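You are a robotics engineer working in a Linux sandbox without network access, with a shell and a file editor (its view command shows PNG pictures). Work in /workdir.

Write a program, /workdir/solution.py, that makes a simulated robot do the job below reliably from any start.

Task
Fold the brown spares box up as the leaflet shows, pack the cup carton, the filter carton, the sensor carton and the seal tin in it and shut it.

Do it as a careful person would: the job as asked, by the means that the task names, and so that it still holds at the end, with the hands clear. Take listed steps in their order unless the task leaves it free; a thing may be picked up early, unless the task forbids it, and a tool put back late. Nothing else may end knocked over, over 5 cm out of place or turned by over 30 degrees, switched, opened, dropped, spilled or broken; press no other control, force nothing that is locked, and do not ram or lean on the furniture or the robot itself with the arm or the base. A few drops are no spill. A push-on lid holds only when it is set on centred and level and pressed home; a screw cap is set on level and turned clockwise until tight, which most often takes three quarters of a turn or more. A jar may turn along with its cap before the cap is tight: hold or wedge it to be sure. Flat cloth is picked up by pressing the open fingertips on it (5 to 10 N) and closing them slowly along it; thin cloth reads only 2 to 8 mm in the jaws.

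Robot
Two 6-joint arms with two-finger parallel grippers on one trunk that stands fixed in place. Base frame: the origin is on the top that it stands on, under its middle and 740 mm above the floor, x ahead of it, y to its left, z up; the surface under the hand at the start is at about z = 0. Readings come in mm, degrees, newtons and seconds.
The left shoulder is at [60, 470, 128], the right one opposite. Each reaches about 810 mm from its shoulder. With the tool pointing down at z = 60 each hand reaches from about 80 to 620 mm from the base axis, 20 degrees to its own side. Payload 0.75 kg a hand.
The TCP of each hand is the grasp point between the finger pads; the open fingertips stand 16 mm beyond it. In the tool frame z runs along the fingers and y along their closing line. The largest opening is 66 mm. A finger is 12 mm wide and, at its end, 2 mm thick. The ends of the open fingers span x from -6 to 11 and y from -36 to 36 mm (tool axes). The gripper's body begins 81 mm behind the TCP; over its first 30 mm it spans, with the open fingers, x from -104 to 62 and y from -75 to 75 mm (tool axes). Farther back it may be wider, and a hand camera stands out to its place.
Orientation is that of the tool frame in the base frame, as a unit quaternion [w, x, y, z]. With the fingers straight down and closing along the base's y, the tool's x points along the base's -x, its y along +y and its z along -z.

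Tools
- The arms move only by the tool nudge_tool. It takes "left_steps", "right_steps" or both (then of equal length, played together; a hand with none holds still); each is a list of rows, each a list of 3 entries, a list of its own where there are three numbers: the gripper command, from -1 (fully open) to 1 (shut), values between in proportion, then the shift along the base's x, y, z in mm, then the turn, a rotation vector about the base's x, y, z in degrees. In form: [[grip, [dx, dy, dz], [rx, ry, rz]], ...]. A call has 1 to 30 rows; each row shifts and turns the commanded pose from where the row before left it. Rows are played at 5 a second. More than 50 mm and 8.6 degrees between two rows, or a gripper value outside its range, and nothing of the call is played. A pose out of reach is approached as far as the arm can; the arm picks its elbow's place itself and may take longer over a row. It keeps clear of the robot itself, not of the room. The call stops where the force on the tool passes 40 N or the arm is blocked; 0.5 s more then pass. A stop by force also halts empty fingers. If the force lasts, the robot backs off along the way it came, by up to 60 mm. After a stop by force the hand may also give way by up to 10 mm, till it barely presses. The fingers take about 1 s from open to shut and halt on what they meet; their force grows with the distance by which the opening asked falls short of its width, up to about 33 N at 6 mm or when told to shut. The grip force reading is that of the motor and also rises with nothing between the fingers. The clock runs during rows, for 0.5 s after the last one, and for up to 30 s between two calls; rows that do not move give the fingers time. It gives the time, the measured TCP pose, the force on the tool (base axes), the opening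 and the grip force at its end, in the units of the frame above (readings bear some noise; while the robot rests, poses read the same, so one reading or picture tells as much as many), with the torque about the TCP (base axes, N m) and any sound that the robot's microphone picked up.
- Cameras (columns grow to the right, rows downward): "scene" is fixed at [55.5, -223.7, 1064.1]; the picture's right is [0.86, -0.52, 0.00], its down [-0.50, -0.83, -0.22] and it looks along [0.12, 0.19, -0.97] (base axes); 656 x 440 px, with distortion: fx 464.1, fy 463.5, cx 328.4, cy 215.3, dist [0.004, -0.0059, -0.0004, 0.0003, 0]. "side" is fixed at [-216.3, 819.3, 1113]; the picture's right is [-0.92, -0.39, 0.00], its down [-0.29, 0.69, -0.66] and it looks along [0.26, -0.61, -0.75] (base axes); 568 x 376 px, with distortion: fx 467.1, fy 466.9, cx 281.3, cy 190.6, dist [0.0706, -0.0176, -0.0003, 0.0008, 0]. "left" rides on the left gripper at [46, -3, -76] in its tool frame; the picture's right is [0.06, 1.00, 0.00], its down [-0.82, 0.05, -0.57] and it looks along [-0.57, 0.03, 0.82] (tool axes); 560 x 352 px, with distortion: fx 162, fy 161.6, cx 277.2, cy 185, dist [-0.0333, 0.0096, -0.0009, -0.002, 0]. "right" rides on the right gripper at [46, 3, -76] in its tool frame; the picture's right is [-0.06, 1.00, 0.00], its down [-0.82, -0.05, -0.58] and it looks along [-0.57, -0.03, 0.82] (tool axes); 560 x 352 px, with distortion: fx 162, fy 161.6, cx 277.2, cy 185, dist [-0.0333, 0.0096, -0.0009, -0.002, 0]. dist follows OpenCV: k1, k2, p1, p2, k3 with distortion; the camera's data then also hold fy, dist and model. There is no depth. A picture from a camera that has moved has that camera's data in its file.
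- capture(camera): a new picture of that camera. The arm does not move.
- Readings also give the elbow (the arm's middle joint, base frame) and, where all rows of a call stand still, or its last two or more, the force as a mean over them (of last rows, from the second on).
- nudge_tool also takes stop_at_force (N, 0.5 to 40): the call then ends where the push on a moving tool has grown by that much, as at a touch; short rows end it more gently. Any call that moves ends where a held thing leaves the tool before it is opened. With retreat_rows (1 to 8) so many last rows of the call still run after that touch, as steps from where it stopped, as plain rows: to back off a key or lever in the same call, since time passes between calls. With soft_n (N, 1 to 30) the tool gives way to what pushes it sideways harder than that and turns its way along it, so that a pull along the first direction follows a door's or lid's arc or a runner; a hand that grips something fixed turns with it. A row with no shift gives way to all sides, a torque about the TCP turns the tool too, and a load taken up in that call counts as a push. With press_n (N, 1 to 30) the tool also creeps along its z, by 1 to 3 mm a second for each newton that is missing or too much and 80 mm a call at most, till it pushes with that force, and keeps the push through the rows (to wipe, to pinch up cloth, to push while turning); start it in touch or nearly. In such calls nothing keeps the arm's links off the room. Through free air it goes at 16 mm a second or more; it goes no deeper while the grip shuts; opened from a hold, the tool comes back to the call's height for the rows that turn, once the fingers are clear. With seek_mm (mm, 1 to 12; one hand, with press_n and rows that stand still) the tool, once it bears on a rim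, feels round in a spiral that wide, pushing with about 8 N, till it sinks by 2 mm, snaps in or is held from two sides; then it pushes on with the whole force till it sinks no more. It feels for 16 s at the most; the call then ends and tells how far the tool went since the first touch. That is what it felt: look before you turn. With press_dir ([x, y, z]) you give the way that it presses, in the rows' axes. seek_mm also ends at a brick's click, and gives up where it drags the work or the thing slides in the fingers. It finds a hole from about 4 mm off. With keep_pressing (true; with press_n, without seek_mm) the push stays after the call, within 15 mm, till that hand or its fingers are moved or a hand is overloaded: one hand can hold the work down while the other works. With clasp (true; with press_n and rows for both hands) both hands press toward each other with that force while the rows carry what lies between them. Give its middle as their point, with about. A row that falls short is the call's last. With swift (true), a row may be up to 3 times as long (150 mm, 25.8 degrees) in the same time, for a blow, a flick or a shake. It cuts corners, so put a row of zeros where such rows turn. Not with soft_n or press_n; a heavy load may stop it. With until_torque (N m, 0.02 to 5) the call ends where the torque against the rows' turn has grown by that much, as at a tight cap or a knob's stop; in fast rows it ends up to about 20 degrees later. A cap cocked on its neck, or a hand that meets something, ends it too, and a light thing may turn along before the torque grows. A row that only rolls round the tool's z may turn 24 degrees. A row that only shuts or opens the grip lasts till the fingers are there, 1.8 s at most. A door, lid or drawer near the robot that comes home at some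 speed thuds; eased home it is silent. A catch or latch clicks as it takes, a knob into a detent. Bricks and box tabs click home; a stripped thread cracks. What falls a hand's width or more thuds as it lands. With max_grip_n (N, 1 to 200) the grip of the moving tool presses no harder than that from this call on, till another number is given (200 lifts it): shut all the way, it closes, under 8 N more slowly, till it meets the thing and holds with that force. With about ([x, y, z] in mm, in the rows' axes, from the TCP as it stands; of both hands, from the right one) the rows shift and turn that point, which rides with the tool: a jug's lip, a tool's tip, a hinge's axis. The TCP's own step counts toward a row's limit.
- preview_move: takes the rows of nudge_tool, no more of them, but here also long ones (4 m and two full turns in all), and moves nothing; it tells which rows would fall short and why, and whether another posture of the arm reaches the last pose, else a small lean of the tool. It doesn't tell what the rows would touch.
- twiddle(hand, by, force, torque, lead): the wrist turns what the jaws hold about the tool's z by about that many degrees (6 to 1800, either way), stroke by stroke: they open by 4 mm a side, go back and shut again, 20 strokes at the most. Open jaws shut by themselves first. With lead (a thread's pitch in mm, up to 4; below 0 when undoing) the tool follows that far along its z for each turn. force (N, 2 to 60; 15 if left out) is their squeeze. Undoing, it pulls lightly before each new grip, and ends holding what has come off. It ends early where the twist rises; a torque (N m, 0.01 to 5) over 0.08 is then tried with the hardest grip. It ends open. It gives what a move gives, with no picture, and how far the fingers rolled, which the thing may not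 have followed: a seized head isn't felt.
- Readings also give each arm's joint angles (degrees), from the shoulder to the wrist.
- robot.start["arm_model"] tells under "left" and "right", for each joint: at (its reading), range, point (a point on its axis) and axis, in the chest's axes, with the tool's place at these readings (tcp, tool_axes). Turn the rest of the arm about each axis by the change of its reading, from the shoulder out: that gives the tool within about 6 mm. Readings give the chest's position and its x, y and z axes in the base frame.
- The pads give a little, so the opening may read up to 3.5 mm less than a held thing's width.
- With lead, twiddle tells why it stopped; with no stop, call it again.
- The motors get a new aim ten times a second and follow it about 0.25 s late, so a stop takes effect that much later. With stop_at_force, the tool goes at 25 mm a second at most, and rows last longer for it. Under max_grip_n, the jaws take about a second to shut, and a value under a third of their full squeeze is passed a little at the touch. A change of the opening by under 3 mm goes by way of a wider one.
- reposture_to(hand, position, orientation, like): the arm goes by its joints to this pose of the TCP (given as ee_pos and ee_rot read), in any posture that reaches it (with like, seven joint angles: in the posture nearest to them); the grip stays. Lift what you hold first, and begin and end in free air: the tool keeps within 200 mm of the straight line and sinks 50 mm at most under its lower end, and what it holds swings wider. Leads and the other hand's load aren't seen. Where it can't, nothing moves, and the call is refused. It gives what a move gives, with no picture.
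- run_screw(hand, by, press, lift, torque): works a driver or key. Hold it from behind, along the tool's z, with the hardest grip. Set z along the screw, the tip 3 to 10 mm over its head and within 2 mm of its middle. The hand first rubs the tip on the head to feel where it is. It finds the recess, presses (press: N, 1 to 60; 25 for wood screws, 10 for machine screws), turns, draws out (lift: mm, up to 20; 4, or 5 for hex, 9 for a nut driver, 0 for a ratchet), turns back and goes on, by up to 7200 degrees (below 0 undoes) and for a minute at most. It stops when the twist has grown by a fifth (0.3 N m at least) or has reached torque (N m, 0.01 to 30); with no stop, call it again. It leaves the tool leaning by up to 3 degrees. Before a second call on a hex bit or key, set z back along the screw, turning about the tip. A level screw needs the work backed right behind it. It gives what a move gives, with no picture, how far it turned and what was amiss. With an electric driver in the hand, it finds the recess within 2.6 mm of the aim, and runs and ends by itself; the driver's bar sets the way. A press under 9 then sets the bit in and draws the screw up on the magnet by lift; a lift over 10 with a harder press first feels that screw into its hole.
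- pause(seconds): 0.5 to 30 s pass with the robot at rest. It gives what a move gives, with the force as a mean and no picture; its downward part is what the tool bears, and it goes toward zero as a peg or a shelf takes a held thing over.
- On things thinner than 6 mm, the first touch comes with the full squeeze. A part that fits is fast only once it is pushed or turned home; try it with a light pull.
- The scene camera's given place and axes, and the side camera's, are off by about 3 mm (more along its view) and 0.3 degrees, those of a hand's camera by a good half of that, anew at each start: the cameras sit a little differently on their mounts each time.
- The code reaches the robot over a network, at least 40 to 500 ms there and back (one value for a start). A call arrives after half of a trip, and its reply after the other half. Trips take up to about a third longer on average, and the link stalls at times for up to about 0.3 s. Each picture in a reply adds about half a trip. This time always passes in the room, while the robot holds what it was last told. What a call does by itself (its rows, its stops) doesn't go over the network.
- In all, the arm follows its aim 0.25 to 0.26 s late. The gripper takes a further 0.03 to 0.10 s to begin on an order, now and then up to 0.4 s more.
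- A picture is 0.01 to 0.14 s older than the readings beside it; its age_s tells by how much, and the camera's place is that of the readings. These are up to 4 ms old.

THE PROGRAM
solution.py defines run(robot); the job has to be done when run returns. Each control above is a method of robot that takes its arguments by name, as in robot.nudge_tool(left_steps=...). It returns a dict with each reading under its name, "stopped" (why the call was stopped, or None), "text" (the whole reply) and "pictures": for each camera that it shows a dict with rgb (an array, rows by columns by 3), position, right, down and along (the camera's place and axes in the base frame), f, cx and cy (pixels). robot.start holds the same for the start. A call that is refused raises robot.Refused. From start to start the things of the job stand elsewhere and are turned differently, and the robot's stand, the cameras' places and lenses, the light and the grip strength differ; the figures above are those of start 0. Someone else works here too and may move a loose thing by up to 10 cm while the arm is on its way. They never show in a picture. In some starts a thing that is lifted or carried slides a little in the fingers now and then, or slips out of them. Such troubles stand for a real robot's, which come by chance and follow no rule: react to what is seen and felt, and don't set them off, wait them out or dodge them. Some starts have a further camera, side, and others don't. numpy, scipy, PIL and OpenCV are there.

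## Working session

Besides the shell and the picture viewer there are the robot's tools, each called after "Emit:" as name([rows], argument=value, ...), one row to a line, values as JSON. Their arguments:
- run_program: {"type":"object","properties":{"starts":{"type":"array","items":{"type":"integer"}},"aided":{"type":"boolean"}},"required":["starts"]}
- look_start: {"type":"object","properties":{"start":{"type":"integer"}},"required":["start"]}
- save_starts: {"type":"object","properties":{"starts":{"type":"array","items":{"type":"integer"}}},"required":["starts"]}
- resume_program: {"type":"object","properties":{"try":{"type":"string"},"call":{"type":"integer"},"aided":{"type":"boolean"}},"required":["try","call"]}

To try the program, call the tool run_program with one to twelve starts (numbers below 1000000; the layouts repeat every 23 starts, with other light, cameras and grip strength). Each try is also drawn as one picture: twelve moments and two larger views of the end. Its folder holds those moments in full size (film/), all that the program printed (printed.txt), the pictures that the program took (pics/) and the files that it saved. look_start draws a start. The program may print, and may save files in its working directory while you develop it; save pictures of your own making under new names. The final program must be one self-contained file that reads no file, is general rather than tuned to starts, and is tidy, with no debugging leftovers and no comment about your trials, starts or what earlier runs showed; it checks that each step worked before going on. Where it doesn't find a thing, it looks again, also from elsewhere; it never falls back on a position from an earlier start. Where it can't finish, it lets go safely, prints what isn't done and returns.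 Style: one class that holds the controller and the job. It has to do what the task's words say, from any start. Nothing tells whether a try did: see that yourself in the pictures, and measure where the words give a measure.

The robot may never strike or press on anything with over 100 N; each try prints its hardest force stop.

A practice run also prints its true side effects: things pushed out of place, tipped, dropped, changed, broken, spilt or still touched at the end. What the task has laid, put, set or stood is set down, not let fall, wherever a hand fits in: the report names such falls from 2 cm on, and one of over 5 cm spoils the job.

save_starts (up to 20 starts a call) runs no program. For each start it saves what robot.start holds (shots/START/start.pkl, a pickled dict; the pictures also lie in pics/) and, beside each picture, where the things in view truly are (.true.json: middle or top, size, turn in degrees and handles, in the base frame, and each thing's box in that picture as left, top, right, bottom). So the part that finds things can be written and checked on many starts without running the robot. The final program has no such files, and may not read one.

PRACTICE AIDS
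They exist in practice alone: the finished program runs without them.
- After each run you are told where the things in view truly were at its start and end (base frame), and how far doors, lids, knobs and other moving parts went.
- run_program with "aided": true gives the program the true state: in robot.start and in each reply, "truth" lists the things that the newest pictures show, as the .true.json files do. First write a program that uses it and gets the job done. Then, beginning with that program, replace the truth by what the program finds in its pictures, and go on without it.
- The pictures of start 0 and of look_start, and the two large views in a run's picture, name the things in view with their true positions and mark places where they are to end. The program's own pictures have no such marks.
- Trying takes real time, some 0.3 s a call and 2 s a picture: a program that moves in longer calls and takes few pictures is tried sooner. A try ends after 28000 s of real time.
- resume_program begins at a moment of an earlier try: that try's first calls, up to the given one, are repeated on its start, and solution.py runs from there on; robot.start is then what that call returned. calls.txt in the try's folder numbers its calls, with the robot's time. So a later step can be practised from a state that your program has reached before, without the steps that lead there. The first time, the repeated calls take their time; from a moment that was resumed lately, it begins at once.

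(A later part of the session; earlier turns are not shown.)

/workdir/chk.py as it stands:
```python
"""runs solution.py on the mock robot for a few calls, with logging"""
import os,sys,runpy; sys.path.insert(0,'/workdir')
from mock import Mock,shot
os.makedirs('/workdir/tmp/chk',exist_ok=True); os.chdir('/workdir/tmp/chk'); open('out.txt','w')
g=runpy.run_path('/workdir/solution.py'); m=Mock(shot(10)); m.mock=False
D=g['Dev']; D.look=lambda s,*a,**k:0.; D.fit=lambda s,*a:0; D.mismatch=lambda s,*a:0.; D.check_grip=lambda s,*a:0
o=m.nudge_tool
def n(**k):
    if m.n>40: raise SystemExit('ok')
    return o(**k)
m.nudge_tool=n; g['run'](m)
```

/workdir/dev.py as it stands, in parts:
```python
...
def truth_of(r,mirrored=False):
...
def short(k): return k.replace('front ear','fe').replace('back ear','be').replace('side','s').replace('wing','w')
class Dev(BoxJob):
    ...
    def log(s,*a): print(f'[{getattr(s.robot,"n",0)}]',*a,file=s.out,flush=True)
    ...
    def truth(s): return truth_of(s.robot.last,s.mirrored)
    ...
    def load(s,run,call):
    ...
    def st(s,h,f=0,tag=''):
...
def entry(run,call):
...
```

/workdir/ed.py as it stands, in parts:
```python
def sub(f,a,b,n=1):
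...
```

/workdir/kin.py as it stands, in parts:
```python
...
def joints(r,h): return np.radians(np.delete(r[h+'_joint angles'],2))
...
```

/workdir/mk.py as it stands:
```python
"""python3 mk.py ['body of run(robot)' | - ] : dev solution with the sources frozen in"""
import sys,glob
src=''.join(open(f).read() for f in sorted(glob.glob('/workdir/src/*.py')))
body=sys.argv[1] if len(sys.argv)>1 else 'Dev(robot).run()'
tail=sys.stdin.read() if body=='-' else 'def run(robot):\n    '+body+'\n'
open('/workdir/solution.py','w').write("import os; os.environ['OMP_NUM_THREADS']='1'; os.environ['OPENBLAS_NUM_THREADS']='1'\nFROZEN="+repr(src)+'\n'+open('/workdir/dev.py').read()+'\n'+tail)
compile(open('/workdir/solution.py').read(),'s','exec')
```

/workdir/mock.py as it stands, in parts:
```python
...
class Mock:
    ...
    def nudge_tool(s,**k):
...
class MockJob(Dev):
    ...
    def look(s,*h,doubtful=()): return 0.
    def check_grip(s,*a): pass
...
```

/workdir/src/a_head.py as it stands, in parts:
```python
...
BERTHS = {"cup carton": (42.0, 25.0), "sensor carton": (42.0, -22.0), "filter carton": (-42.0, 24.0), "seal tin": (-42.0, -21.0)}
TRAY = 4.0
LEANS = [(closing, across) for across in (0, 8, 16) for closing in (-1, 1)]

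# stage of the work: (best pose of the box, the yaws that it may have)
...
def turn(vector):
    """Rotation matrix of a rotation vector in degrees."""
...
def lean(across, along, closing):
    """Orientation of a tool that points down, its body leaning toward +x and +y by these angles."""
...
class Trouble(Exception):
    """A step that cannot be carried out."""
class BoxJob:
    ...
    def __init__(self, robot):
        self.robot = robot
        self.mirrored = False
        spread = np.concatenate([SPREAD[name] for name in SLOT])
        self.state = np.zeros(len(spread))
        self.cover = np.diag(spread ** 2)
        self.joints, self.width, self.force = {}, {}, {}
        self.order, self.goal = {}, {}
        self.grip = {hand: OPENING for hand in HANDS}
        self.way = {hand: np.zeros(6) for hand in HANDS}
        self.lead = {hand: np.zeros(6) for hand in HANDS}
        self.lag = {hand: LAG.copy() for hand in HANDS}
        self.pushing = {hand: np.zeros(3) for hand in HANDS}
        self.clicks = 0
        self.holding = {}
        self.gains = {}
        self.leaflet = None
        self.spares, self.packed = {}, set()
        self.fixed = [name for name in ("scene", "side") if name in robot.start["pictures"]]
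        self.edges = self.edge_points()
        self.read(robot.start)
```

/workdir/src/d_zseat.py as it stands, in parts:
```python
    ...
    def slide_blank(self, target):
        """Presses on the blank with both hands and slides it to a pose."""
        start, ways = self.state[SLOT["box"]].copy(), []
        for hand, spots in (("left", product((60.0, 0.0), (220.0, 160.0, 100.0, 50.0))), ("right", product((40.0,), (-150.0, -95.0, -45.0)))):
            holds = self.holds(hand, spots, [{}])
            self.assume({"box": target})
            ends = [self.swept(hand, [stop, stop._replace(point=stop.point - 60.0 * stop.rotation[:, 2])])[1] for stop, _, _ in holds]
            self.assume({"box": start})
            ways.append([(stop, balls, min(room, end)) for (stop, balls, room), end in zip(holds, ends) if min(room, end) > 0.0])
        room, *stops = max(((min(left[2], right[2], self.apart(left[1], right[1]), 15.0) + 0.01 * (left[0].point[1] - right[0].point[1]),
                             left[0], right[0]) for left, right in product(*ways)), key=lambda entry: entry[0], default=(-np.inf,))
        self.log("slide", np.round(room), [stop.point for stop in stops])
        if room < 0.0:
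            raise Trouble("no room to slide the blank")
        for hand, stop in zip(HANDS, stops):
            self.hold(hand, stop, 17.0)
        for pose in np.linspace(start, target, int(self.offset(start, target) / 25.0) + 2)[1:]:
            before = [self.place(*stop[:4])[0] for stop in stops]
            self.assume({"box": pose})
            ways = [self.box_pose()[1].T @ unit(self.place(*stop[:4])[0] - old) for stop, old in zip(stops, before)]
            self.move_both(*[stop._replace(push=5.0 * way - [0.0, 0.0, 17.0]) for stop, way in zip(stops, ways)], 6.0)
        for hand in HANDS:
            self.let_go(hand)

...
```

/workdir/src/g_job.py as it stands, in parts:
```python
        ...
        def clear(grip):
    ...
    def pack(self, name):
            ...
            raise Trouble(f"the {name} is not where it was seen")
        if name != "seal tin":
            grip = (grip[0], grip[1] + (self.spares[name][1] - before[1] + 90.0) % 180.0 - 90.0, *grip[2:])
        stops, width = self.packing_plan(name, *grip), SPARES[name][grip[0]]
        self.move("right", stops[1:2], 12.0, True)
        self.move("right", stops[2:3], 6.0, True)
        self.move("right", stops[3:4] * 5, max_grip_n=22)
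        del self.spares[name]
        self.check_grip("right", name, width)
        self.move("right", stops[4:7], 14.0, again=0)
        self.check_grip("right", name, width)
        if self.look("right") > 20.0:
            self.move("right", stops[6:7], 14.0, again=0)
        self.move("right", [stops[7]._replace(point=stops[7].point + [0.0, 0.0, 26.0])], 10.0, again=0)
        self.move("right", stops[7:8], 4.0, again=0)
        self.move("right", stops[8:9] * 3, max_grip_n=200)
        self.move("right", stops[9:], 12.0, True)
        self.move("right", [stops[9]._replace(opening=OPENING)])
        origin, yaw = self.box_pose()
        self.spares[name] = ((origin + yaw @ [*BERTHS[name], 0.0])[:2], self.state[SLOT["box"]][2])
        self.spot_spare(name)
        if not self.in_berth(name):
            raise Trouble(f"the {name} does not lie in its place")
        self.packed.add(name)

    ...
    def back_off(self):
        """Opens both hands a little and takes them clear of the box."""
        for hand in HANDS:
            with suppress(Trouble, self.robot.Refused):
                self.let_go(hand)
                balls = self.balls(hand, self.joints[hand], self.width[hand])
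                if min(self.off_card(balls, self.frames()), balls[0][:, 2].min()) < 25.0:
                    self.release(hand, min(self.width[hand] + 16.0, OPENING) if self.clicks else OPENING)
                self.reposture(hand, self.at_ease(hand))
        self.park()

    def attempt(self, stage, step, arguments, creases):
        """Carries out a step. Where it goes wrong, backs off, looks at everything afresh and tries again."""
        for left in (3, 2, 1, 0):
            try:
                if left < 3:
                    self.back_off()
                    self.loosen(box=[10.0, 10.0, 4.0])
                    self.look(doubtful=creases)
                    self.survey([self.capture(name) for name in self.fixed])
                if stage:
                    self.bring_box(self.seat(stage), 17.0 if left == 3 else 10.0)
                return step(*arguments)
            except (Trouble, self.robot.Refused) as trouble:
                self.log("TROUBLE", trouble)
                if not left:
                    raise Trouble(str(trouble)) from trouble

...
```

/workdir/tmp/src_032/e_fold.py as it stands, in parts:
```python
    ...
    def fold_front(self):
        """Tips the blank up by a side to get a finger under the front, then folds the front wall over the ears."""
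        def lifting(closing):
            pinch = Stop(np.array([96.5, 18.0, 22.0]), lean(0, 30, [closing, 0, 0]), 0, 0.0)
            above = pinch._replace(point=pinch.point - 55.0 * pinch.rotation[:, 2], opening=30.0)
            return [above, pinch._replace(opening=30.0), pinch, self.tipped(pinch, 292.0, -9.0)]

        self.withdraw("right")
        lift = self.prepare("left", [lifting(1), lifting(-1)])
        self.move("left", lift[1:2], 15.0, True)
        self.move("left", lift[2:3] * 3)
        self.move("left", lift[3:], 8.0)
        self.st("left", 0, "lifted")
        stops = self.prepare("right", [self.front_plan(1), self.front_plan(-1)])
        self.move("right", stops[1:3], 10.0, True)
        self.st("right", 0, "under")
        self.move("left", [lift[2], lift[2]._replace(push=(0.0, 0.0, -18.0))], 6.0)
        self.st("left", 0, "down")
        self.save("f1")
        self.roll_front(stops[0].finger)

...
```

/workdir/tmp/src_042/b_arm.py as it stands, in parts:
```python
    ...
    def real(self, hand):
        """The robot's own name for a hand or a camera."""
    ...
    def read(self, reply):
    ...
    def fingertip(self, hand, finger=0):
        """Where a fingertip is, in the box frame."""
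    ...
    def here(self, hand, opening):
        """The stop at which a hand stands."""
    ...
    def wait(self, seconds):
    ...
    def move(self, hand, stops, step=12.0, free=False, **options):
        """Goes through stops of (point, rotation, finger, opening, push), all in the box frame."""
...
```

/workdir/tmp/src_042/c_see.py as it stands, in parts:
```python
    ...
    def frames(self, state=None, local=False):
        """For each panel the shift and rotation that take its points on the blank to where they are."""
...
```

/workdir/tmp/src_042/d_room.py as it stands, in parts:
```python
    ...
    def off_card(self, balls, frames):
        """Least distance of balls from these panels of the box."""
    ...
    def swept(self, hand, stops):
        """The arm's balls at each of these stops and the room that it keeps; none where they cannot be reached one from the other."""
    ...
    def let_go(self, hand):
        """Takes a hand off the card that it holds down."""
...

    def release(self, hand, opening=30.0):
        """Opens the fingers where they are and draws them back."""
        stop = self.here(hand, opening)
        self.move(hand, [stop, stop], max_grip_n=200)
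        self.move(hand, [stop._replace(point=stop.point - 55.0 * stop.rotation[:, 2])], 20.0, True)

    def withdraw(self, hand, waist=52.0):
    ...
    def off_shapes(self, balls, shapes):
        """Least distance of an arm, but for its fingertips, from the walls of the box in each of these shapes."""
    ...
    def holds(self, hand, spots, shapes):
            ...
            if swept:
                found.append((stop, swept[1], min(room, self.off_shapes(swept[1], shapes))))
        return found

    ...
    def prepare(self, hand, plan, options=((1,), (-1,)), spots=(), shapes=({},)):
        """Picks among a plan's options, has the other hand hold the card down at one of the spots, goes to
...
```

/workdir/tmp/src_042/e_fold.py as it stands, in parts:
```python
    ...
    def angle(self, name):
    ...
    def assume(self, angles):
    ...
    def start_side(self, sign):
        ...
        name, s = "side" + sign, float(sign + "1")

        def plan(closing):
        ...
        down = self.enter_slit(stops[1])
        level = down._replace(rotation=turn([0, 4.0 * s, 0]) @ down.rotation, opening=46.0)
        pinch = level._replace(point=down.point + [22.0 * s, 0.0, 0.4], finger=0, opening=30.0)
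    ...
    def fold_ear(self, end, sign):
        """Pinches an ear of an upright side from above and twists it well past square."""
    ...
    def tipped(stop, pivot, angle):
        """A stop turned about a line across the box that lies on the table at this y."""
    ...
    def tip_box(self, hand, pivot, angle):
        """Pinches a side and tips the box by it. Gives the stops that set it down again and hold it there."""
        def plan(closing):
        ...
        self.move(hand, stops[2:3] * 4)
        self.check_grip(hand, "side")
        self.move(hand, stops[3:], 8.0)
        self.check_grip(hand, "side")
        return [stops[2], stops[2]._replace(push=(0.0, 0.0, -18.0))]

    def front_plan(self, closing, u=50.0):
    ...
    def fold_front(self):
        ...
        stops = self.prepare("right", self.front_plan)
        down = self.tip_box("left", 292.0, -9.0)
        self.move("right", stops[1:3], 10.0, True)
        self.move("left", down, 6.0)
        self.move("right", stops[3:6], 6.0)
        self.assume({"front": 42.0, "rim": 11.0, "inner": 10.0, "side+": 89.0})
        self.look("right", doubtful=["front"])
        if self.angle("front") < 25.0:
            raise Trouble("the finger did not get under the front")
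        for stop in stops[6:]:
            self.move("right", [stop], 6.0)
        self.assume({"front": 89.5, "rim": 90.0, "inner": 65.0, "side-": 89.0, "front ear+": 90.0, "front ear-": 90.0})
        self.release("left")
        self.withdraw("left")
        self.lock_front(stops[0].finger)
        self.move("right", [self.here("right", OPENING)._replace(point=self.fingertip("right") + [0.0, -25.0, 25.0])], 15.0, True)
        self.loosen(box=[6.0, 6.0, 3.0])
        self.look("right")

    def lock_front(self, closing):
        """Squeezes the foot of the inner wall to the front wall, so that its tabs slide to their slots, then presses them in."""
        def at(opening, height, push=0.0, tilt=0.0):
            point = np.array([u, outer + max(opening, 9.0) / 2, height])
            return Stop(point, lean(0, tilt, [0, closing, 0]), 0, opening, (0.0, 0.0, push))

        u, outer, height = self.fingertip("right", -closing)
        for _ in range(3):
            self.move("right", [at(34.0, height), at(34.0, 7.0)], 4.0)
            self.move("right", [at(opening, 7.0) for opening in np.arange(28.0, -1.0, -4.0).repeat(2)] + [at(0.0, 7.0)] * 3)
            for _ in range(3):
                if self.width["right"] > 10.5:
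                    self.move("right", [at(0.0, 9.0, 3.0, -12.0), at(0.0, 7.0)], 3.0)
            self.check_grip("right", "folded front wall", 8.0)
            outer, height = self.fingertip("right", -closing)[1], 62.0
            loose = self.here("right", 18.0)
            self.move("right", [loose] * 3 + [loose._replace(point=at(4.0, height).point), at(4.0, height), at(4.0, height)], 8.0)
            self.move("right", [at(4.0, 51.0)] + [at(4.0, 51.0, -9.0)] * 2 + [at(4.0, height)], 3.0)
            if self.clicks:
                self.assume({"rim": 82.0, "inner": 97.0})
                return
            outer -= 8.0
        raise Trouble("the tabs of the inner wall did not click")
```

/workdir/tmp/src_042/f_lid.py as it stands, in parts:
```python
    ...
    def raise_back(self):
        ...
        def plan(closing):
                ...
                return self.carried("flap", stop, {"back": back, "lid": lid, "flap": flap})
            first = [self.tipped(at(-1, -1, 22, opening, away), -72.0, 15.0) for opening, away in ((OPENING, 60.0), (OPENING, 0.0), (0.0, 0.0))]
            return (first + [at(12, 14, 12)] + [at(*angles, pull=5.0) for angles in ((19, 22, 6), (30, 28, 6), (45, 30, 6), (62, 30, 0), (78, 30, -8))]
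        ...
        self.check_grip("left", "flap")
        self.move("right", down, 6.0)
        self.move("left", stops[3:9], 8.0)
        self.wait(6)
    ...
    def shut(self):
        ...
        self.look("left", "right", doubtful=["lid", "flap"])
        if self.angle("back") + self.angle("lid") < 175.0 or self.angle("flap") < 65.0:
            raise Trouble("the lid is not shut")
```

```bash
cd /workdir; python3 - <<'E'
from dev import *
for c in (201,202,203):
    e=entry('042_start20',c); t=truth_of(e[2]); print(c,e[2]['time_s'],{short(k):v for k,v in t.items()}, e[2]['right_grasp_force'])
E
python3 mk.py - <<'E'
def run(robot):
    j=Dev(robot).load('042_start20',202)
    j.wait(0.5); j.st('right'); j.wait(1); j.st('right')
    e=entry('042_start20',203); rows=e[1]['right_steps']
    r=rows[0]
    for k in range(4):
        j.read(j.robot.nudge_tool(right_steps=[[1-34/33,[x/4 for x in r[1]],[x/4 for x in r[2]]]])); j.st('right',tag=str(k))
    for w in (30,26,22):
        j.read(j.robot.nudge_tool(right_steps=[[1-w/33,[0,0,0],[0,0,0]]])); j.st('right',tag=str(w))
E
```

```text
201 432.5 {'front': 88.6, 'rim': 96.4, 'inner': 58.1, 'back': 0.0, 's+': 89.9, 'fe+': 89.5, 'be+': 74.3, 's-': 89.9, 'fe-': 89.5, 'be-': 80.6, 'box': [206.0, 93.0, -3.0, 0, 2.0]} 3.6
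202 434.7 {'front': 88.4, 'rim': 95.5, 'inner': 54.9, 'back': -0.0, 's+': 89.9, 'fe+': 89.5, 'be+': 74.3, 's-': 89.9, 'fe-': 89.5, 'be-': 80.6, 'box': [202.0, 95.0, -2.0, 0, 2.0]} 0.7
203 439.3 {'front': 68.8, 'rim': 37.0, 'inner': 58.0, 'back': 1.4, 's+': 84.7, 'fe+': 86.4, 'be+': 74.3, 's-': 83.6, 'fe-': 85.9, 'be-': 80.4, 'box': [203.0, 89.0, -3.0, 2, 4.0]} 26.6
```

Emit:
resume_program(try="042_start20", call=202, aided=true)

```text
start 20: the program ran to its end; ended at 445 s after 9 calls; force stops 0; side effects: sb box is still touched; sb box front is still touched; sb box inner is still touched; picture: runs/044_start20/film.png
truly, at the start (base frame, mm): brown spares box middle [135.0, 146.0, 2.0], turned -3.0 degrees; cup carton middle [259.0, -284.0, 15.0], turned -176.0 degrees; brown spares box inside top [135.0, 148.0, 3.0], turned -3.0 degrees; filter carton middle [172.0, -286.0, 14.0], turned 175.0 degrees; sensor carton middle [258.0, -199.0, 14.0], turned 177.0 degrees; seal tin middle [171.0, -199.0, 14.0], turned -180.0 degrees; brown spares box right front ear middle [250.0, 43.0, 2.0], turned to -0.0 degrees (shut 90.0, open 0.0); brown spares box right side middle [255.0, 141.0, 2.0], turned to 0.0 degrees (shut 90.0, open 0.0); brown spares box inner wall middle [128.0, -3.0, 2.0], turned to 0.0 degrees (shut 90.0, open 0.0); brown spares box wall top middle [129.0, 23.0, 2.0], turned to -0.0 degrees (shut 90.0, open 0.0); brown spares box front wall middle [130.0, 51.0, 2.0], turned to -0.0 degrees (shut 90.0, open 0.0); leaflet middle [494.0, 149.0, 133.0], turned -99.0 degrees; spares tray middle [216.0, -241.0, 6.0], turned -180.0 degrees; brown spares box right back ear middle [260.0, 236.0, 2.0], turned to 0.0 degrees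 (shut 90.0, open 0.0); brown spares box left front ear middle [10.0, 55.0, 2.0], turned to -0.0 degrees (shut 90.0, open 0.0); brown spares box back wall middle [139.0, 242.0, 2.0], turned to -0.0 degrees (shut 90.0, open 0.0)
truly, at the end (base frame, mm): brown spares box middle [203.0, 98.0, 3.0], turned -2.0 degrees; cup carton middle [259.0, -284.0, 15.0], turned -176.0 degrees; brown spares box inside top [203.0, 100.0, 5.0], turned -2.0 degrees; filter carton middle [172.0, -286.0, 14.0], turned 175.0 degrees; sensor carton middle [258.0, -199.0, 14.0], turned 177.0 degrees; seal tin middle [171.0, -199.0, 14.0], turned -180.0 degrees; brown spares box wall top middle [199.0, 13.0, 54.0], turned to 39.9 degrees (shut 90.0, open 0.0); brown spares box inner wall middle [200.0, 37.0, 63.0], turned to 53.7 degrees (shut 90.0, open 0.0); brown spares box right side middle [301.0, 95.0, 28.0], turned to 84.8 degrees (shut 90.0, open 0.0); brown spares box right back ear middle [278.0, 171.0, 28.0], turned to 74.3 degrees (shut 90.0, open 0.0); brown spares box left side middle [103.0, 102.0, 27.0], turned to 83.7 degrees (shut 90.0, open 0.0); brown spares box back wall middle [206.0, 194.0, 2.0], turned to 1.1 degrees (shut 90.0, open 0.0); brown spares box left back ear middle [133.0, 174.0, 28.0], turned to 80.4 degrees (shut 90.0, open 0.0); brown spares box lid middle [209.0, 284.0, 2.0], turned to 0.1 degrees (shut 90.0, open 0.0); brown spares box right lid wing middle [319.0, 283.0, 2.0], turned to 0.4 degrees (shut 90.0, open 0.0); leaflet middle [494.0, 149.0, 133.0], turned -99.0 degrees
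truly, parts that move: brown spares box right front ear turns from 90 (shut) to 0 (open) degrees: -0 at the start, -0 to -0 on the way, -0 at the end; brown spares box right side turns from 90 (shut) to 0 (open) degrees: 0 at the start, 0 to 89.9 on the way, 84.8 at the end; brown spares box inner wall turns from 90 (shut) to 0 (open) degrees: 0 at the start, 0 to 54.9 on the way, 53.7 at the end; brown spares box wall top turns from 90 (shut) to 0 (open) degrees: -0 at the start, -0 to 95.5 on the way, 39.9 at the end; brown spares box front wall turns from 90 (shut) to 0 (open) degrees: -0 at the start, -0 to 88.4 on the way, 70.5 at the end; brown spares box right back ear turns from 90 (shut) to 0 (open) degrees: 0 at the start, 0 to 74.3 on the way, 74.3 at the end; brown spares box left front ear turns from 90 (shut) to 0 (open) degrees: -0 at the start, -0 to -0 on the way, -0 at the end; brown spares box back wall turns from 90 (shut) to 0 (open) degrees: -0 at the start, -0 to 1.1 on the way, 1.1 at the end
```

```bash
cd /workdir; cat runs/044_start20/out.txt
```

```text
[203]  r tip [ 48.7 -61.9   4.5] F [2. 4. 8.] w 40.6 box [201, 97, -2, 0] front=75 rim=40 inner=50 s+=86 be+=74 s-=84 be-=80
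[204]  r tip [ 48.7 -62.    4.5] F [2. 3. 7.] w 40.6 box [201, 97, -2, 0] 
[205] 0 r tip [ 48.7 -61.9   4.5] F [ 5. 10.  5.] w 40.6 box [201, 97, -2, 0] 
[206] 1 r tip [ 48.6 -62.3   4.5] F [ 8. 20.  4.] w 40.6 box [201, 97, -2, 0] 
[207] 2 r tip [ 49.1 -62.9   4.6] F [ 8. 21. -1.] w 40.4 box [202, 97, -2, 0] 
[208] 3 r tip [ 49.4 -63.7   6.7] F [ 9. 19. -4.] w 40.4 box [202, 97, -2, 1] front=72 inner=53
[209] 30 r tip [ 49.6 -63.8   7. ] F [ 7. 17. -3.] w 40.4 box [202, 98, -2, 1] 
[210] 26 r tip [ 49.6 -63.9   7.2] F [ 7. 17. -3.] w 39.8 box [202, 98, -2, 1] 
[211] 22 r tip [ 49.6 -63.8   7.3] F [ 7. 16. -3.] w 39.8 box [203, 98, -2, 1] 
```

```bash
cd /workdir; cat > tmp/x_lock.py <<'E'
CALLS={'042_start20':201,'042_start5':265,'042_start0':220,'042_start7':232}
def run(robot):
    name=[n for n,c in CALLS.items() if abs(entry(n,c)[2]['time_s']-robot.start['time_s'])<.3][0]
    j=Dev(robot).load(name,CALLS[name])
    closing=1 if j.fingertip('right',1)[1]>j.fingertip('right',-1)[1] else -1
    def at(opening,height,push=0.0,tilt=0.0):
        return Stop(np.array([u,outer+max(opening,9.0)/2,height]),lean(0,tilt,[0,closing,0]),0,opening,(0.0,0.0,push))
    def st(tag):
        t=j.truth(); j.log(tag,j.fingertip('right'),j.force['right'].round(),'w',j.width['right'],j.robot.last[j.real('right')+'_grasp_force'],[t.get(k) for k in ('front','rim','inner')],t.get('box'),j.clicks)
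    u,outer,height=j.fingertip('right',-closing); st('start')
    j.move('right',[at(j.grip['right'],7.0,-6.0)],3.0); st('down')
    for o in (24,20,16,12,8,4,0):
        j.move('right',[at(o,7.0)]*2); st(f'sq {o}')
    outer=j.fingertip('right',-closing)[1]
    j.move('right',[at(0,7.0)]*2,max_grip_n=10); st('light')
    j.move('right',[at(0,4.0,-10.0)],2.0); st('down')
    if not j.clicks:
        j.move('right',[at(15,7.0)]*2+[at(15,28.0)],6.0); st('up')
        j.move('right',[at(0,28.0)]*5); st('sq')
        for z in (22,16,10): j.move('right',[at(0,z,-12.0)],2.0); st(f'stroke {z}')
    j.move('right',[at(18,10.0)]*2+[at(18,62.0)],8.0,max_grip_n=200); st('off')
    j.move('right',[at(4,62.0)]*2+[at(4,51.0)]+[at(4,50.0,-12.0)]*2,3.0); st('press')
    j.move('right',[at(4,62.0)],3.0); st('end')
E
python3 mk.py - < tmp/x_lock.py; python3 chk.py
```

```text
Traceback (most recent call last):
  File "/workdir/chk.py", line 11, in <module>
    m.nudge_tool=n; g['run'](m)
                    ~~~~~~~~^^^
  File "/workdir/solution.py", line 138, in run
    name=[n for n,c in CALLS.items() if abs(entry(n,c)[2]['time_s']-robot.start['time_s'])<.3][0]
         ~~~~~~~~~~~~~~~~~~~~~~~~~~~~~~~~~~~~~~~~~~~~~~~~~~~~~~~~~~~~~~~~~~~~~~~~~~~~~~~~~~~~~^^^
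IndexError: list index out of range
```

Emit:
resume_program(try="042_start20", call=201, aided=true)

```text
start 20: the program ran to its end; ended at 468 s after 19 calls; force stops 0; side effects: none; picture: runs/045_start20/film.png
truly, at the start (base frame, mm): brown spares box middle [135.0, 146.0, 2.0], turned -3.0 degrees; cup carton middle [259.0, -284.0, 15.0], turned -176.0 degrees; brown spares box inside top [135.0, 148.0, 3.0], turned -3.0 degrees; filter carton middle [172.0, -286.0, 14.0], turned 175.0 degrees; sensor carton middle [258.0, -199.0, 14.0], turned 177.0 degrees; seal tin middle [171.0, -199.0, 14.0], turned -180.0 degrees; brown spares box right front ear middle [250.0, 43.0, 2.0], turned to -0.0 degrees (shut 90.0, open 0.0); brown spares box right side middle [255.0, 141.0, 2.0], turned to 0.0 degrees (shut 90.0, open 0.0); brown spares box inner wall middle [128.0, -3.0, 2.0], turned to 0.0 degrees (shut 90.0, open 0.0); brown spares box wall top middle [129.0, 23.0, 2.0], turned to -0.0 degrees (shut 90.0, open 0.0); brown spares box front wall middle [130.0, 51.0, 2.0], turned to -0.0 degrees (shut 90.0, open 0.0); leaflet middle [494.0, 149.0, 133.0], turned -99.0 degrees; spares tray middle [216.0, -241.0, 6.0], turned -180.0 degrees; brown spares box right back ear middle [260.0, 236.0, 2.0], turned to 0.0 degrees (shut 90.0, open 0.0); brown spares box left front ear middle [10.0, 55.0, 2.0], turned to -0.0 degrees (shut 90.0, open 0.0); brown spares box back wall middle [139.0, 242.0, 2.0], turned to -0.0 degrees (shut 90.0, open 0.0)
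truly, at the end (base frame, mm): brown spares box middle [206.0, 94.0, 2.0], turned -2.0 degrees; cup carton middle [259.0, -284.0, 15.0], turned -176.0 degrees; brown spares box inside top [206.0, 96.0, 3.0], turned -2.0 degrees; filter carton middle [172.0, -286.0, 14.0], turned 175.0 degrees; sensor carton middle [258.0, -199.0, 14.0], turned 177.0 degrees; seal tin middle [171.0, -199.0, 14.0], turned -180.0 degrees; brown spares box right front ear middle [271.0, 23.0, 26.0], turned to 89.6 degrees (shut 90.0, open 0.0); brown spares box wall top middle [204.0, 25.0, 50.0], turned to 82.2 degrees (shut 90.0, open 0.0); brown spares box inner wall middle [204.0, 29.0, 27.0], turned to 96.9 degrees (shut 90.0, open 0.0); brown spares box front wall middle [204.0, 22.0, 26.0], turned to 89.5 degrees (shut 90.0, open 0.0); brown spares box right side middle [303.0, 91.0, 26.0], turned to 89.4 degrees (shut 90.0, open 0.0); brown spares box left front ear middle [136.0, 28.0, 26.0], turned to 89.6 degrees (shut 90.0, open 0.0); brown spares box right back ear middle [279.0, 167.0, 26.0], turned to 74.3 degrees (shut 90.0, open 0.0); brown spares box left side middle [109.0, 97.0, 26.0], turned to 89.3 degrees (shut 90.0, open 0.0); brown spares box back wall middle [209.0, 190.0, 2.0], turned to -0.0 degrees (shut 90.0, open 0.0); brown spares box left back ear middle [138.0, 169.0, 26.0], turned to 80.3 degrees (shut 90.0, open 0.0)
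truly, parts that move: brown spares box right front ear turns from 90 (shut) to 0 (open) degrees: -0 at the start, -16.9 to 138.2 on the way, 89.6 at the end; brown spares box right side turns from 90 (shut) to 0 (open) degrees: 0 at the start, 0 to 142.1 on the way, 89.4 at the end; brown spares box inner wall turns from 90 (shut) to 0 (open) degrees: 0 at the start, 0 to 108.7 on the way, 96.9 at the end; brown spares box wall top turns from 90 (shut) to 0 (open) degrees: -0 at the start, -0.1 to 98.3 on the way, 82.2 at the end; brown spares box front wall turns from 90 (shut) to 0 (open) degrees: -0 at the start, -0 to 90.8 on the way, 89.5 at the end; brown spares box right back ear turns from 90 (shut) to 0 (open) degrees: 0 at the start, -16.8 to 137.9 on the way, 74.3 at the end; brown spares box left front ear turns from 90 (shut) to 0 (open) degrees: -0 at the start, -13.2 to 135.9 on the way, 89.6 at the end; brown spares box back wall turns from 90 (shut) to 0 (open) degrees: -0 at the start, -0.7 to 2.2 on the way, -0 at the end
```

```bash
cd /workdir; cat runs/045_start20/out.txt
```

```text
[201] start [ 53.1 -65.6  13.9] [-3. -9.  3.] w 27.7 4.1 [88.6, 96.4, 58.1] [206.0, 93.0, -3.0, 0, 2.0] 0
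[202] down [ 50.4 -67.4   4.4] [ 6. 12. 16.] w 27.5 2.3 [88.7, 96.6, 62.2] [204.0, 92.0, -3.0, 0, 2.0] 0
[203] sq 24 [ 49.2 -67.4   5.7] [ 4. 10. -4.] w 25.3 7.5 [88.7, 92.6, 67.9] [203.0, 92.0, -3.0, 0, 2.0] 0
[204] sq 20 [ 50.9 -68.6   7.6] [ 7. 20. -2.] w 21.0 6.8 [88.6, 81.9, 84.2] [205.0, 93.0, -3.0, 1, 3.0] 0
[205] sq 16 [ 51.  -70.8   7.7] [10. 21. -2.] w 17.1 6.3 [88.9, 75.3, 94.9] [205.0, 92.0, -3.0, 1, 3.0] 0
[206] STOP stopped in row 2 (right hand): the held thing left the tool; the commanded pose is now the measured one [('move', 4)]
[207] sq 12 [ 51.1 -73.7   5.8] [ 7. 19. -1.] w 12.5 0.2 [89.8, 69.6, 108.7] [205.0, 94.0, -2.0, 0, 2.0] 0
[208] sq 8 [ 52.  -74.8   5.5] [ 4. 10. -1.] w 9.3 4.0 [89.9, 71.8, 108.3] [205.0, 92.0, -2.0, 0, 2.0] 0
[209] sq 4 [ 52.  -74.9   5.7] [ 5. 12.  1.] w 8.4 28.2 [89.9, 71.9, 108.3] [205.0, 92.0, -2.0, 0, 2.0] 0
[210] sq 0 [ 52.1 -75.    5.8] [ 4. 11. -0.] w 8.4 28.2 [89.9, 71.9, 108.3] [205.0, 92.0, -2.0, 0, 2.0] 0
[211] light [ 52.2 -75.1   6. ] [-1. -2. -0.] w 8.6 11.2 [89.9, 71.9, 108.3] [205.0, 92.0, -2.0, 0, 2.0] 0
[212] down [ 52.7 -75.1   4.1] [-2. -2. 18.] w 8.7 10.2 [89.7, 79.0, 101.4] [205.0, 92.0, -2.0, 0, 2.0] 0
[213] up [ 51.1 -71.7  26.3] [ 0. -1. -8.] w 14.7 0.0 [89.5, 79.0, 100.0] [206.0, 95.0, -2.0, 0, 2.0] 0
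[214] sq [ 50.8 -74.3  27. ] [ 8. 19. -0.] w 8.8 13.1 [89.6, 79.5, 100.9] [206.0, 93.0, -2.0, 0, 2.0] 0
[215] stroke 22 [ 51.6 -74.8  25.6] [-6. -8. 18.] w 8.8 13.5 [89.9, 80.4, 100.1] [206.0, 92.0, -2.0, 0, 2.0] 2
[216] stroke 16 [ 51.9 -74.4  24. ] [-0.  3. 25.] w 8.9 14.0 [90.1, 80.4, 100.1] [206.0, 93.0, -2.0, 0, 2.0] 2
[217] stroke 10 [ 52.5 -74.4  19.7] [-1.  2. 26.] w 8.9 14.9 [90.2, 80.4, 100.1] [206.0, 93.0, -2.0, 0, 2.0] 2
[218] off [ 50.6 -70.6  59.2] [-1. -1. -7.] w 17.9 0.1 [89.5, 80.3, 98.7] [206.0, 94.0, -2.0, 0, 2.0] 2
[219] press [ 52.4 -75.2  52.7] [-1.  2. 23.] w 3.2 0.1 [90.5, 82.0, 97.1] [206.0, 94.0, -2.0, 0, 2.0] 2
[220] end [ 52.6 -74.6  61.8] [ 0.  2. -6.] w 3.7 0.1 [89.5, 82.2, 96.9] [206.0, 94.0, -2.0, 0, 2.0] 2
```

```bash
cd /workdir; cat ed.py; cat src/c_zfind.py; sed -n 1,60p src/c_see.py | grep -n "def \|\"\"\"" 
```

```text
def sub(f,a,b,n=1):
    f='/workdir/src/'+[x for x in __import__('os').listdir('/workdir/src') if x.startswith(f)][0] if not f.endswith('.py') else f
    s=open(f).read(); assert s.count(a)==n,(f,a,s.count(a)); open(f,'w').write(s.replace(a,b))

    # ------------------------------------------------------------------ finding things

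    def locate(self, views, evidence, solids, near, reach, yaws, grain):
        """Where on the table, within reach of a point, solids cover most evidence: (share of a full match, x, y, yaw).

        Solids are (weight, corners) and are painted one over the other as the cameras would see them."""
        def shadows(eye, yaw):
            for weight, corners in solids:
                points = corners @ about(2, np.radians(yaw)).T + [*near, 0.0]
                yield weight, eye[:2] + (points - eye)[:, :2] * eye[2] / np.maximum(eye[2] - points[:, 2:], 0.3 * eye[2]) - near

        scores, full = 0.0, 0.0
        for view, image in zip(views, evidence):
            camera = self.camera(view)
            half = int(max(np.abs(shadow).max() for yaw in yaws for _, shadow in shadows(camera[0], yaw)) / grain) + 2
            axis = grain * np.arange(-half - int(reach / grain), half + int(reach / grain) + 1)
            ground = np.stack(np.meshgrid(near[0] + axis, near[1] + axis, [0.0]), -1)[:, :, 0]
            plan = self.sample(image, self.project(view, camera, ground), 0.0).astype(np.float32)
            stamps = np.zeros((len(yaws), 2 * half + 1, 2 * half + 1), np.float32)
            for stamp, yaw in zip(stamps, yaws):
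                for weight, shadow in shadows(camera[0], yaw):
                    cv2.fillConvexPoly(stamp, cv2.convexHull(np.int32(16 * (shadow / grain + half))), weight, shift=4)
            scores = scores + np.array([cv2.matchTemplate(plan, stamp, cv2.TM_CCORR) for stamp in stamps])
            full = full + np.abs(stamps).sum((1, 2))[:, None, None]
        scores = scores / full
        turned, row, column = np.unravel_index(scores.argmax(), scores.shape)
        return (float(scores.max()), *(near + grain * (np.array([column, row]) - int(reach / grain))), yaws[turned])

    def find_box(self, views):
        """Looks for the box, in the shape that it is thought to have, all over the table."""
        panels = [shift + np.array([[*corner, z] for corner in self.outline(name) for z in (0.0, CARD)]) @ rotation.T
                  for name, (shift, rotation) in self.frames(local=True).items()]
        ring = np.array([[-14.0, -14.0, 0.0], [14.0, -14.0, 0.0], [14.0, 14.0, 0.0], [-14.0, 14.0, 0.0]])
        solids = [(-1.0, (panel[:, None] + ring).reshape(-1, 3)) for panel in panels] + [(1.0, panel) for panel in panels]
        evidence = [view["card"] for view in views]
        _, x, y, yaw = self.locate(views, evidence, solids, np.array([180.0, 0.0]), 260.0, np.arange(-180, 180, 5), 5.0)
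        share, *pose = self.locate(views, evidence, solids, np.array([x, y]), 30.0, yaw + np.arange(-6, 7), 2.0)
        return share, np.array(pose)

    def find_leaflet(self, views):
        """Finds the foot of the leaflet, a white board that leans back by 30 degrees."""
        def board(half, low, high):
            return np.array([[x, y, 0.0] for x in (-half, half) for y in (low, high)]) @ turn([60, 0, 0]).T

        front = np.array([[x, y, 0.0] for x in (-235.0, 235.0) for y in (-25.0, 0.0)])
        solids = [(-1.0, np.vstack([front, board(235.0, 0.0, 150.0)])), (1.0, board(210.0, 0.0, 150.0)), (0.3, board(190.0, 20.0, 150.0))]
        evidence = [(view["light"] > 110.0) * np.where(view["brown"] > 0.14, -0.3, np.clip((view["red"] + 0.01) / 0.02, -1.0, 1.0))
                    for view in views]
        _, x, y, yaw = self.locate(views, evidence, solids, np.array([150.0, 0.0]), 340.0, np.arange(-180, 180, 5), 6.0)
        share, x, y, yaw = self.locate(views, evidence, solids, np.array([x, y]), 50.0, yaw + np.arange(-6, 7), 2.5)
        if share > 0.15:
            self.leaflet = (np.array([x, y, 0.0]), turn([0, 0, yaw]) @ turn([60, 0, 0]))
        return share

    @staticmethod
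    def colour_of(name, view):
        """For each pixel how much it looks like a spare, from -1 to 1."""
        light = view["light"]
        red, green = (view[band] * (light + 20.0) / 170.0 for band in ("red", "green"))
        tests = {"cup carton": [(-red - green - 0.21) / 0.1],
                 "seal tin": [(-red - 0.14) / 0.05, (green + 0.05) / 0.05],
                 "sensor carton": [(green - 1.5 * red - 0.04) / 0.04, (green - 0.2) / 0.06, (red + 0.03) / 0.03],
                 "filter carton": [(light - 110.0) / 25.0, (red + 0.07) / 0.02, (red - green + 0.085) / 0.03, (0.08 - green) / 0.04]}
        return np.maximum(np.clip(np.min(tests[name], 0), -1.0, 1.0), np.clip((light - 210.0) / 20.0, -1.0, 0.3))

    def find_spare(self, name, views, near, reach):
        """Looks for a spare near a point: (share of a full match, middle, yaw, size as it lies)."""
        def solid(size, margin):
            if name == "seal tin":
                plan = [(size[0] / 2 + margin) * np.array([np.cos(a), np.sin(a)]) for a in np.radians(range(0, 360, 20))]
            else:
                plan = [(np.array(size[:2]) / 2 + margin) * corner for corner in product((-1, 1), (-1, 1))]
            return np.array([[*corner, z] for corner in plan for z in (TRAY, TRAY + size[2])])

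        evidence, size = [self.colour_of(name, view) for view in views], SPARES[name]
        solids = [(-1.0, solid(size, 8.0)), (1.0, solid(size, 0.0))]
        _, x, y, yaw = self.locate(views, evidence, solids, near, reach, [0] if name == "seal tin" else np.arange(0, 180, 15), 3.0)
        for _ in range(2):
            share, x, y, yaw = self.locate(views, evidence, solids, np.array([x, y]), 14.0,
                                           [0] if name == "seal tin" else yaw + np.arange(-12, 13, 2), 1.0)
        return share, np.array([x, y]), yaw
4:    def view_of(self, name, picture):
5:        """A picture with its camera's data, in the working frame."""
27:    def gain(self, view, rgb):
28:        """Gains that give the table its usual colour, from the first picture of this camera that shows enough of it."""
40:    def capture(self, name):
45:    def camera(self, view, state=None):
46:        """True place and axes of the camera that took a picture."""
57:    def project(view, camera, points):
58:        """Pixels of points; NaN for points far outside the field of view."""
```

```bash
cd /workdir; python3 - <<'E'
from ed import sub
sub('a_','        self.holding = {}\n','        self.holding, self.way_down = {}, {}\n        self.tries = 0\n')
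sub('e_','turn([0, 4.0 * s, 0]) @ down.rotation','turn([0, (5.0 + 0.8 * np.sin(2.0 * self.tries)) * s, 0]) @ down.rotation')
sub('e_','''        """Pinches a side and tips the box by it. Gives the stops that set it down again and hold it there."""''','''        """Pinches a side and tips the box by it. Setting it down again leaves the hand holding it on the table."""''')
sub('e_','''        self.check_grip(hand, "side")
        self.move(hand, stops[3:], 8.0)
        self.check_grip(hand, "side")
        return [stops[2], stops[2]._replace(push=(0.0, 0.0, -18.0))]
''','''        self.check_grip(hand, "side")
        self.way_down[hand] = [stops[2], stops[2]._replace(push=(0.0, 0.0, -18.0))]
        self.move(hand, stops[3:], 8.0)
        self.check_grip(hand, "side")
''')
sub('e_','''        down = self.tip_box("left", 292.0, -9.0)
        self.move("right", stops[1:3], 10.0, True)
        self.move("left", down, 6.0)
        self.move("right", stops[3:6], 6.0)
        self.assume({"front": 42.0, "rim": 11.0, "inner": 10.0, "side+": 89.0})
        self.look("right", doubtful=["front"])
        if self.angle("front") < 25.0:
            raise Trouble("the finger did not get under the front")
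        for stop in stops[6:]:
            self.move("right", [stop], 6.0)
        self.assume({"front": 89.5, "rim": 90.0, "inner": 65.0, "side-": 89.0, "front ear+": 90.0, "front ear-": 90.0})
        self.release("left")
        self.withdraw("left")
        self.lock_front(stops[0].finger)
''','''        self.tip_box("left", 292.0, -9.0)
        self.move("right", stops[1:3], 10.0, True)
        self.set_down("left")
        self.move("right", stops[3:6], 6.0)
        self.assume({name: max(self.angle(name), angle) for name, angle in (("front", 42.0), ("rim", 11.0), ("inner", 10.0), ("side+", 89.0))})
        self.look("right", doubtful=["front"])
        if self.angle("front") < 25.0:
            raise Trouble("the finger did not get under the front")
        self.assume({"front": 52.0, "rim": 46.0, "inner": 38.0})
        for stop in stops[6:]:
            self.move("right", [stop], 6.0)
        self.move("right", [self.here("right", self.grip["right"])], 4.0)
        self.release("left", 20.0)
        self.withdraw("left")
        self.lock_front(stops[0].finger)
        self.assume({"front": 89.5, "rim": 82.0, "inner": 97.0, "side-": 89.0, "front ear+": 90.0, "front ear-": 90.0})
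''')
s=open('src/e_fold.py').read(); i=s.index('    def lock_front')
s=s[:i]+'''    def lock_front(self, closing):
        """Squeezes the foot of the inner wall to the front wall, so that its tabs slide to their slots, then strokes and presses them in."""
        def at(opening, height, push=0.0, tilt=0.0):
            point = np.array([u, outer + max(opening, 9.0) / 2, height])
            return Stop(point, lean(0, tilt, [0, closing, 0]), 0, opening, (0.0, 0.0, push))

        u, outer, _ = self.fingertip("right", -closing)
        self.move("right", [at(self.grip["right"], 7.0, -6.0)], 3.0)
        self.move("right", [at(opening, 7.0) for opening in np.arange(24.0, -1.0, -4.0).repeat(2)] + [at(0.0, 7.0)] * 3)
        for _ in range(3):
            if self.width["right"] > 10.5:
                self.move("right", [at(0.0, 9.0, 3.0, -12.0), at(0.0, 7.0)], 3.0)
        self.check_grip("right", "folded front wall", 8.0)
        outer = self.fingertip("right", -closing)[1]
        for height, squeeze in ((7.0, 11), (24.0, 11), (16.0, 15), (24.0, 19)):
            if not self.clicks:
                if height > 7.0:
                    self.move("right", [self.here("right", 15.0)] * 2 + [at(15.0, height)], 6.0)
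                self.move("right", [at(0.0, height)] * 5, max_grip_n=squeeze)
                self.move("right", [at(0.0, height - 3.5, -11.0)] * 2, 2.0)
        loose = self.here("right", 18.0)
        self.move("right", [loose] * 3 + [loose._replace(point=at(4.0, 62.0).point)] + [at(4.0, 62.0)] * 2, 8.0, max_grip_n=200)
        self.move("right", [at(4.0, 51.0)] + [at(4.0, 50.5, -10.0)] * 2 + [at(4.0, 62.0)], 3.0)
        if not self.clicks:
            raise Trouble("the tabs of the inner wall did not click")
'''
open('src/e_fold.py','w').write(s)
sub('d_room','''    def release(self, hand, opening=30.0):''','''    def set_down(self, hand):
        """Puts back on the table what a hand has lifted, if it still has hold of it."""
        stops = self.way_down.pop(hand, None)
        if stops and self.gripping(hand):
            self.move(hand, stops, 6.0)

    def gripping(self, hand):
        return self.width[hand] > self.grip[hand] + 0.6

    def release(self, hand, opening=30.0):''')
sub('d_room','''                found.append((stop, swept[1], min(room, self.off_shapes(swept[1], shapes))))''','''                found.append((stop, swept[1], min(room, self.off_shapes(swept[0], [{}]), self.off_shapes(swept[1], shapes))))''')
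sub('d_zseat','product((40.0,), (-150.0, -95.0, -45.0))','product((40.0,), (-150.0, -95.0, -45.0, 0.0))')
sub('d_zseat','''        if room < 0.0:
            raise Trouble("no room to slide the blank")
''','''        if room < 0.0:
            return
''')
sub('f_','''            first = [self.tipped(at(-1, -1, 22, opening, away), -72.0, 15.0) for opening, away in ((OPENING, 60.0), (OPENING, 0.0), (0.0, 0.0))]''',
'''            first = [self.tipped(at(self.angle("back") - 1.0, self.angle("lid") - 1.0, self.angle("flap") + 22.0, opening, away), -72.0, 15.0)
                     for opening, away in ((OPENING, 60.0), (OPENING, 0.0), (0.0, 0.0))]''')
sub('f_','''            return
        self.withdraw("right")
        stops = self.prepare("left", plan)
        down = self.tip_box("right", -72.0, 15.0)
''','''            return
        for sign in "+-" if self.tries % 2 else "":
            self.fold_ear("back", sign)
        self.withdraw("right")
        stops = self.prepare("left", plan)
        self.tip_box("right", -72.0, 15.0)
''')
sub('f_','''        self.move("right", down, 6.0)
''','''        self.set_down("right")
''')
sub('f_','''        if self.angle("back") + self.angle("lid") < 175.0 or self.angle("flap") < 65.0:
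            raise Trouble("the lid is not shut")
''','''        if self.angle("back") + self.angle("lid") < 168.0 or self.angle("flap") < 65.0:
            raise Trouble("the lid is not shut")
        above, home = (tuck[-1]._replace(point=np.array([0.0, -42.0, height])) for height in (80.0, 50.0))
        self.move("right", [above], 12.0, True)
        self.move("right", [home, home._replace(push=(0.0, 0.0, -8.0))], 4.0)
        self.wait(4)
        height = self.fingertip("right")[2]
        self.move("right", [above], 6.0)
        if height > 62.0:
            raise Trouble("the lid does not go home")
''')
sub('g_','''        self.check_grip("right", name, width)
        self.move("right", stops[4:7], 14.0, again=0)
''','''        self.check_grip("right", name, width)
        self.way_down["right"] = stops[6:2:-1]
        self.move("right", stops[4:7], 14.0, again=0)
''')
sub('g_','''        self.move("right", stops[8:9] * 3, max_grip_n=200)
''','''        self.way_down.clear()
        self.move("right", stops[8:9] * 3, max_grip_n=200)
''')
sub('g_','''        """Opens both hands a little and takes them clear of the box."""
        for hand in HANDS:
            with suppress(Trouble, self.robot.Refused):
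                self.let_go(hand)
                balls = self.balls(hand, self.joints[hand], self.width[hand])
                if min(self.off_card(balls, self.frames()), balls[0][:, 2].min()) < 25.0:
''','''        """Sets down what is lifted, opens both hands and takes them clear of the box."""
        for hand in HANDS:
            with suppress(Trouble, self.robot.Refused):
                self.set_down(hand)
        for hand in HANDS:
            with suppress(Trouble, self.robot.Refused):
                self.let_go(hand)
                balls = self.balls(hand, self.joints[hand], self.width[hand])
                if self.gripping(hand) or min(self.off_card(balls, self.frames()), balls[0][:, 2].min()) < 25.0:
''')
sub('g_','''        for left in (3, 2, 1, 0):
            try:
                if left < 3:
''','''        for self.tries in range(TRIES):
            try:
                if self.tries:
''')
sub('g_','17.0 if left == 3 else 10.0','10.0 if self.tries else 17.0')
sub('g_','                if not left:\n','                if self.tries == TRIES - 1:\n')
sub('a_','TRAY = 4.0\n','TRAY = 4.0\nTRIES = 5\n')
E
grep -n "def resume" -A4 dev.py; cat mockall.sh; sed -n 1,200p mock.py | grep -n "click\|width" | head -20
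```

```text
75:    def resume(s,run,step,last=99):
76-        n,d=pickle.load(open(glob.glob(f'/workdir/runs/{run}*/ck_{step}.pkl')[0],'rb')); s.__dict__.update(d); s.robot.n=n; s.first=step; s.last_step=last; s.index=step-1
77-        open('first.txt','w').write(str(n)); s.begin=lambda:None; return s
78-    def load(s,run,call):
79-        e=entry(run,call); s.__dict__.update(e[3]); s.robot.n=call; open('first.txt','w').write(str(call))
cd /workdir; (python3 mock.py 0 2 4 6 8 10 12 14 16 18 20 22 > tmp/m0.txt &  python3 mock.py 1 3 5 7 9 11 13 15 17 19 21 > tmp/m1.txt; wait); cat tmp/m0.txt tmp/m1.txt | cut -c1-120 | grep -v ^Stopped | tr '\n' ';'; echo; grep "TROUBLE\|CRASH" tmp/mock/*/out.txt | cut -c10-90
23:                s.p[h]=s.p[h]+d; s.R[h]=turn(r)@s.R[h]; s.q[h]=BoxJob.inverse(h,s.p[h],s.R[h],s.q[h]); s.r[h+'_grip_width']=33*(1-g)
49:    def lock_front(s,c): s.clicks=2; super().lock_front(c)
76:            H=s.holds(OTHER[hand],spots,shapes) if spots else [(None,s.balls(OTHER[hand],s.joints[OTHER[hand]],s.width[OTHER[hand]]),99)]
```

```bash
cd /workdir; (python3 mock.py 0 & python3 mock.py 7; wait); grep "TROUBLE\|CRASH" -A3 tmp/mock/0/out.txt tmp/mock/7/out.txt | cut -c1-150 | head -20; python3 mk.py; python3 chk.py
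```

```text
7 calls 323 time 876 cpu 40
0 calls 335 time 892 cpu 41
ok
```

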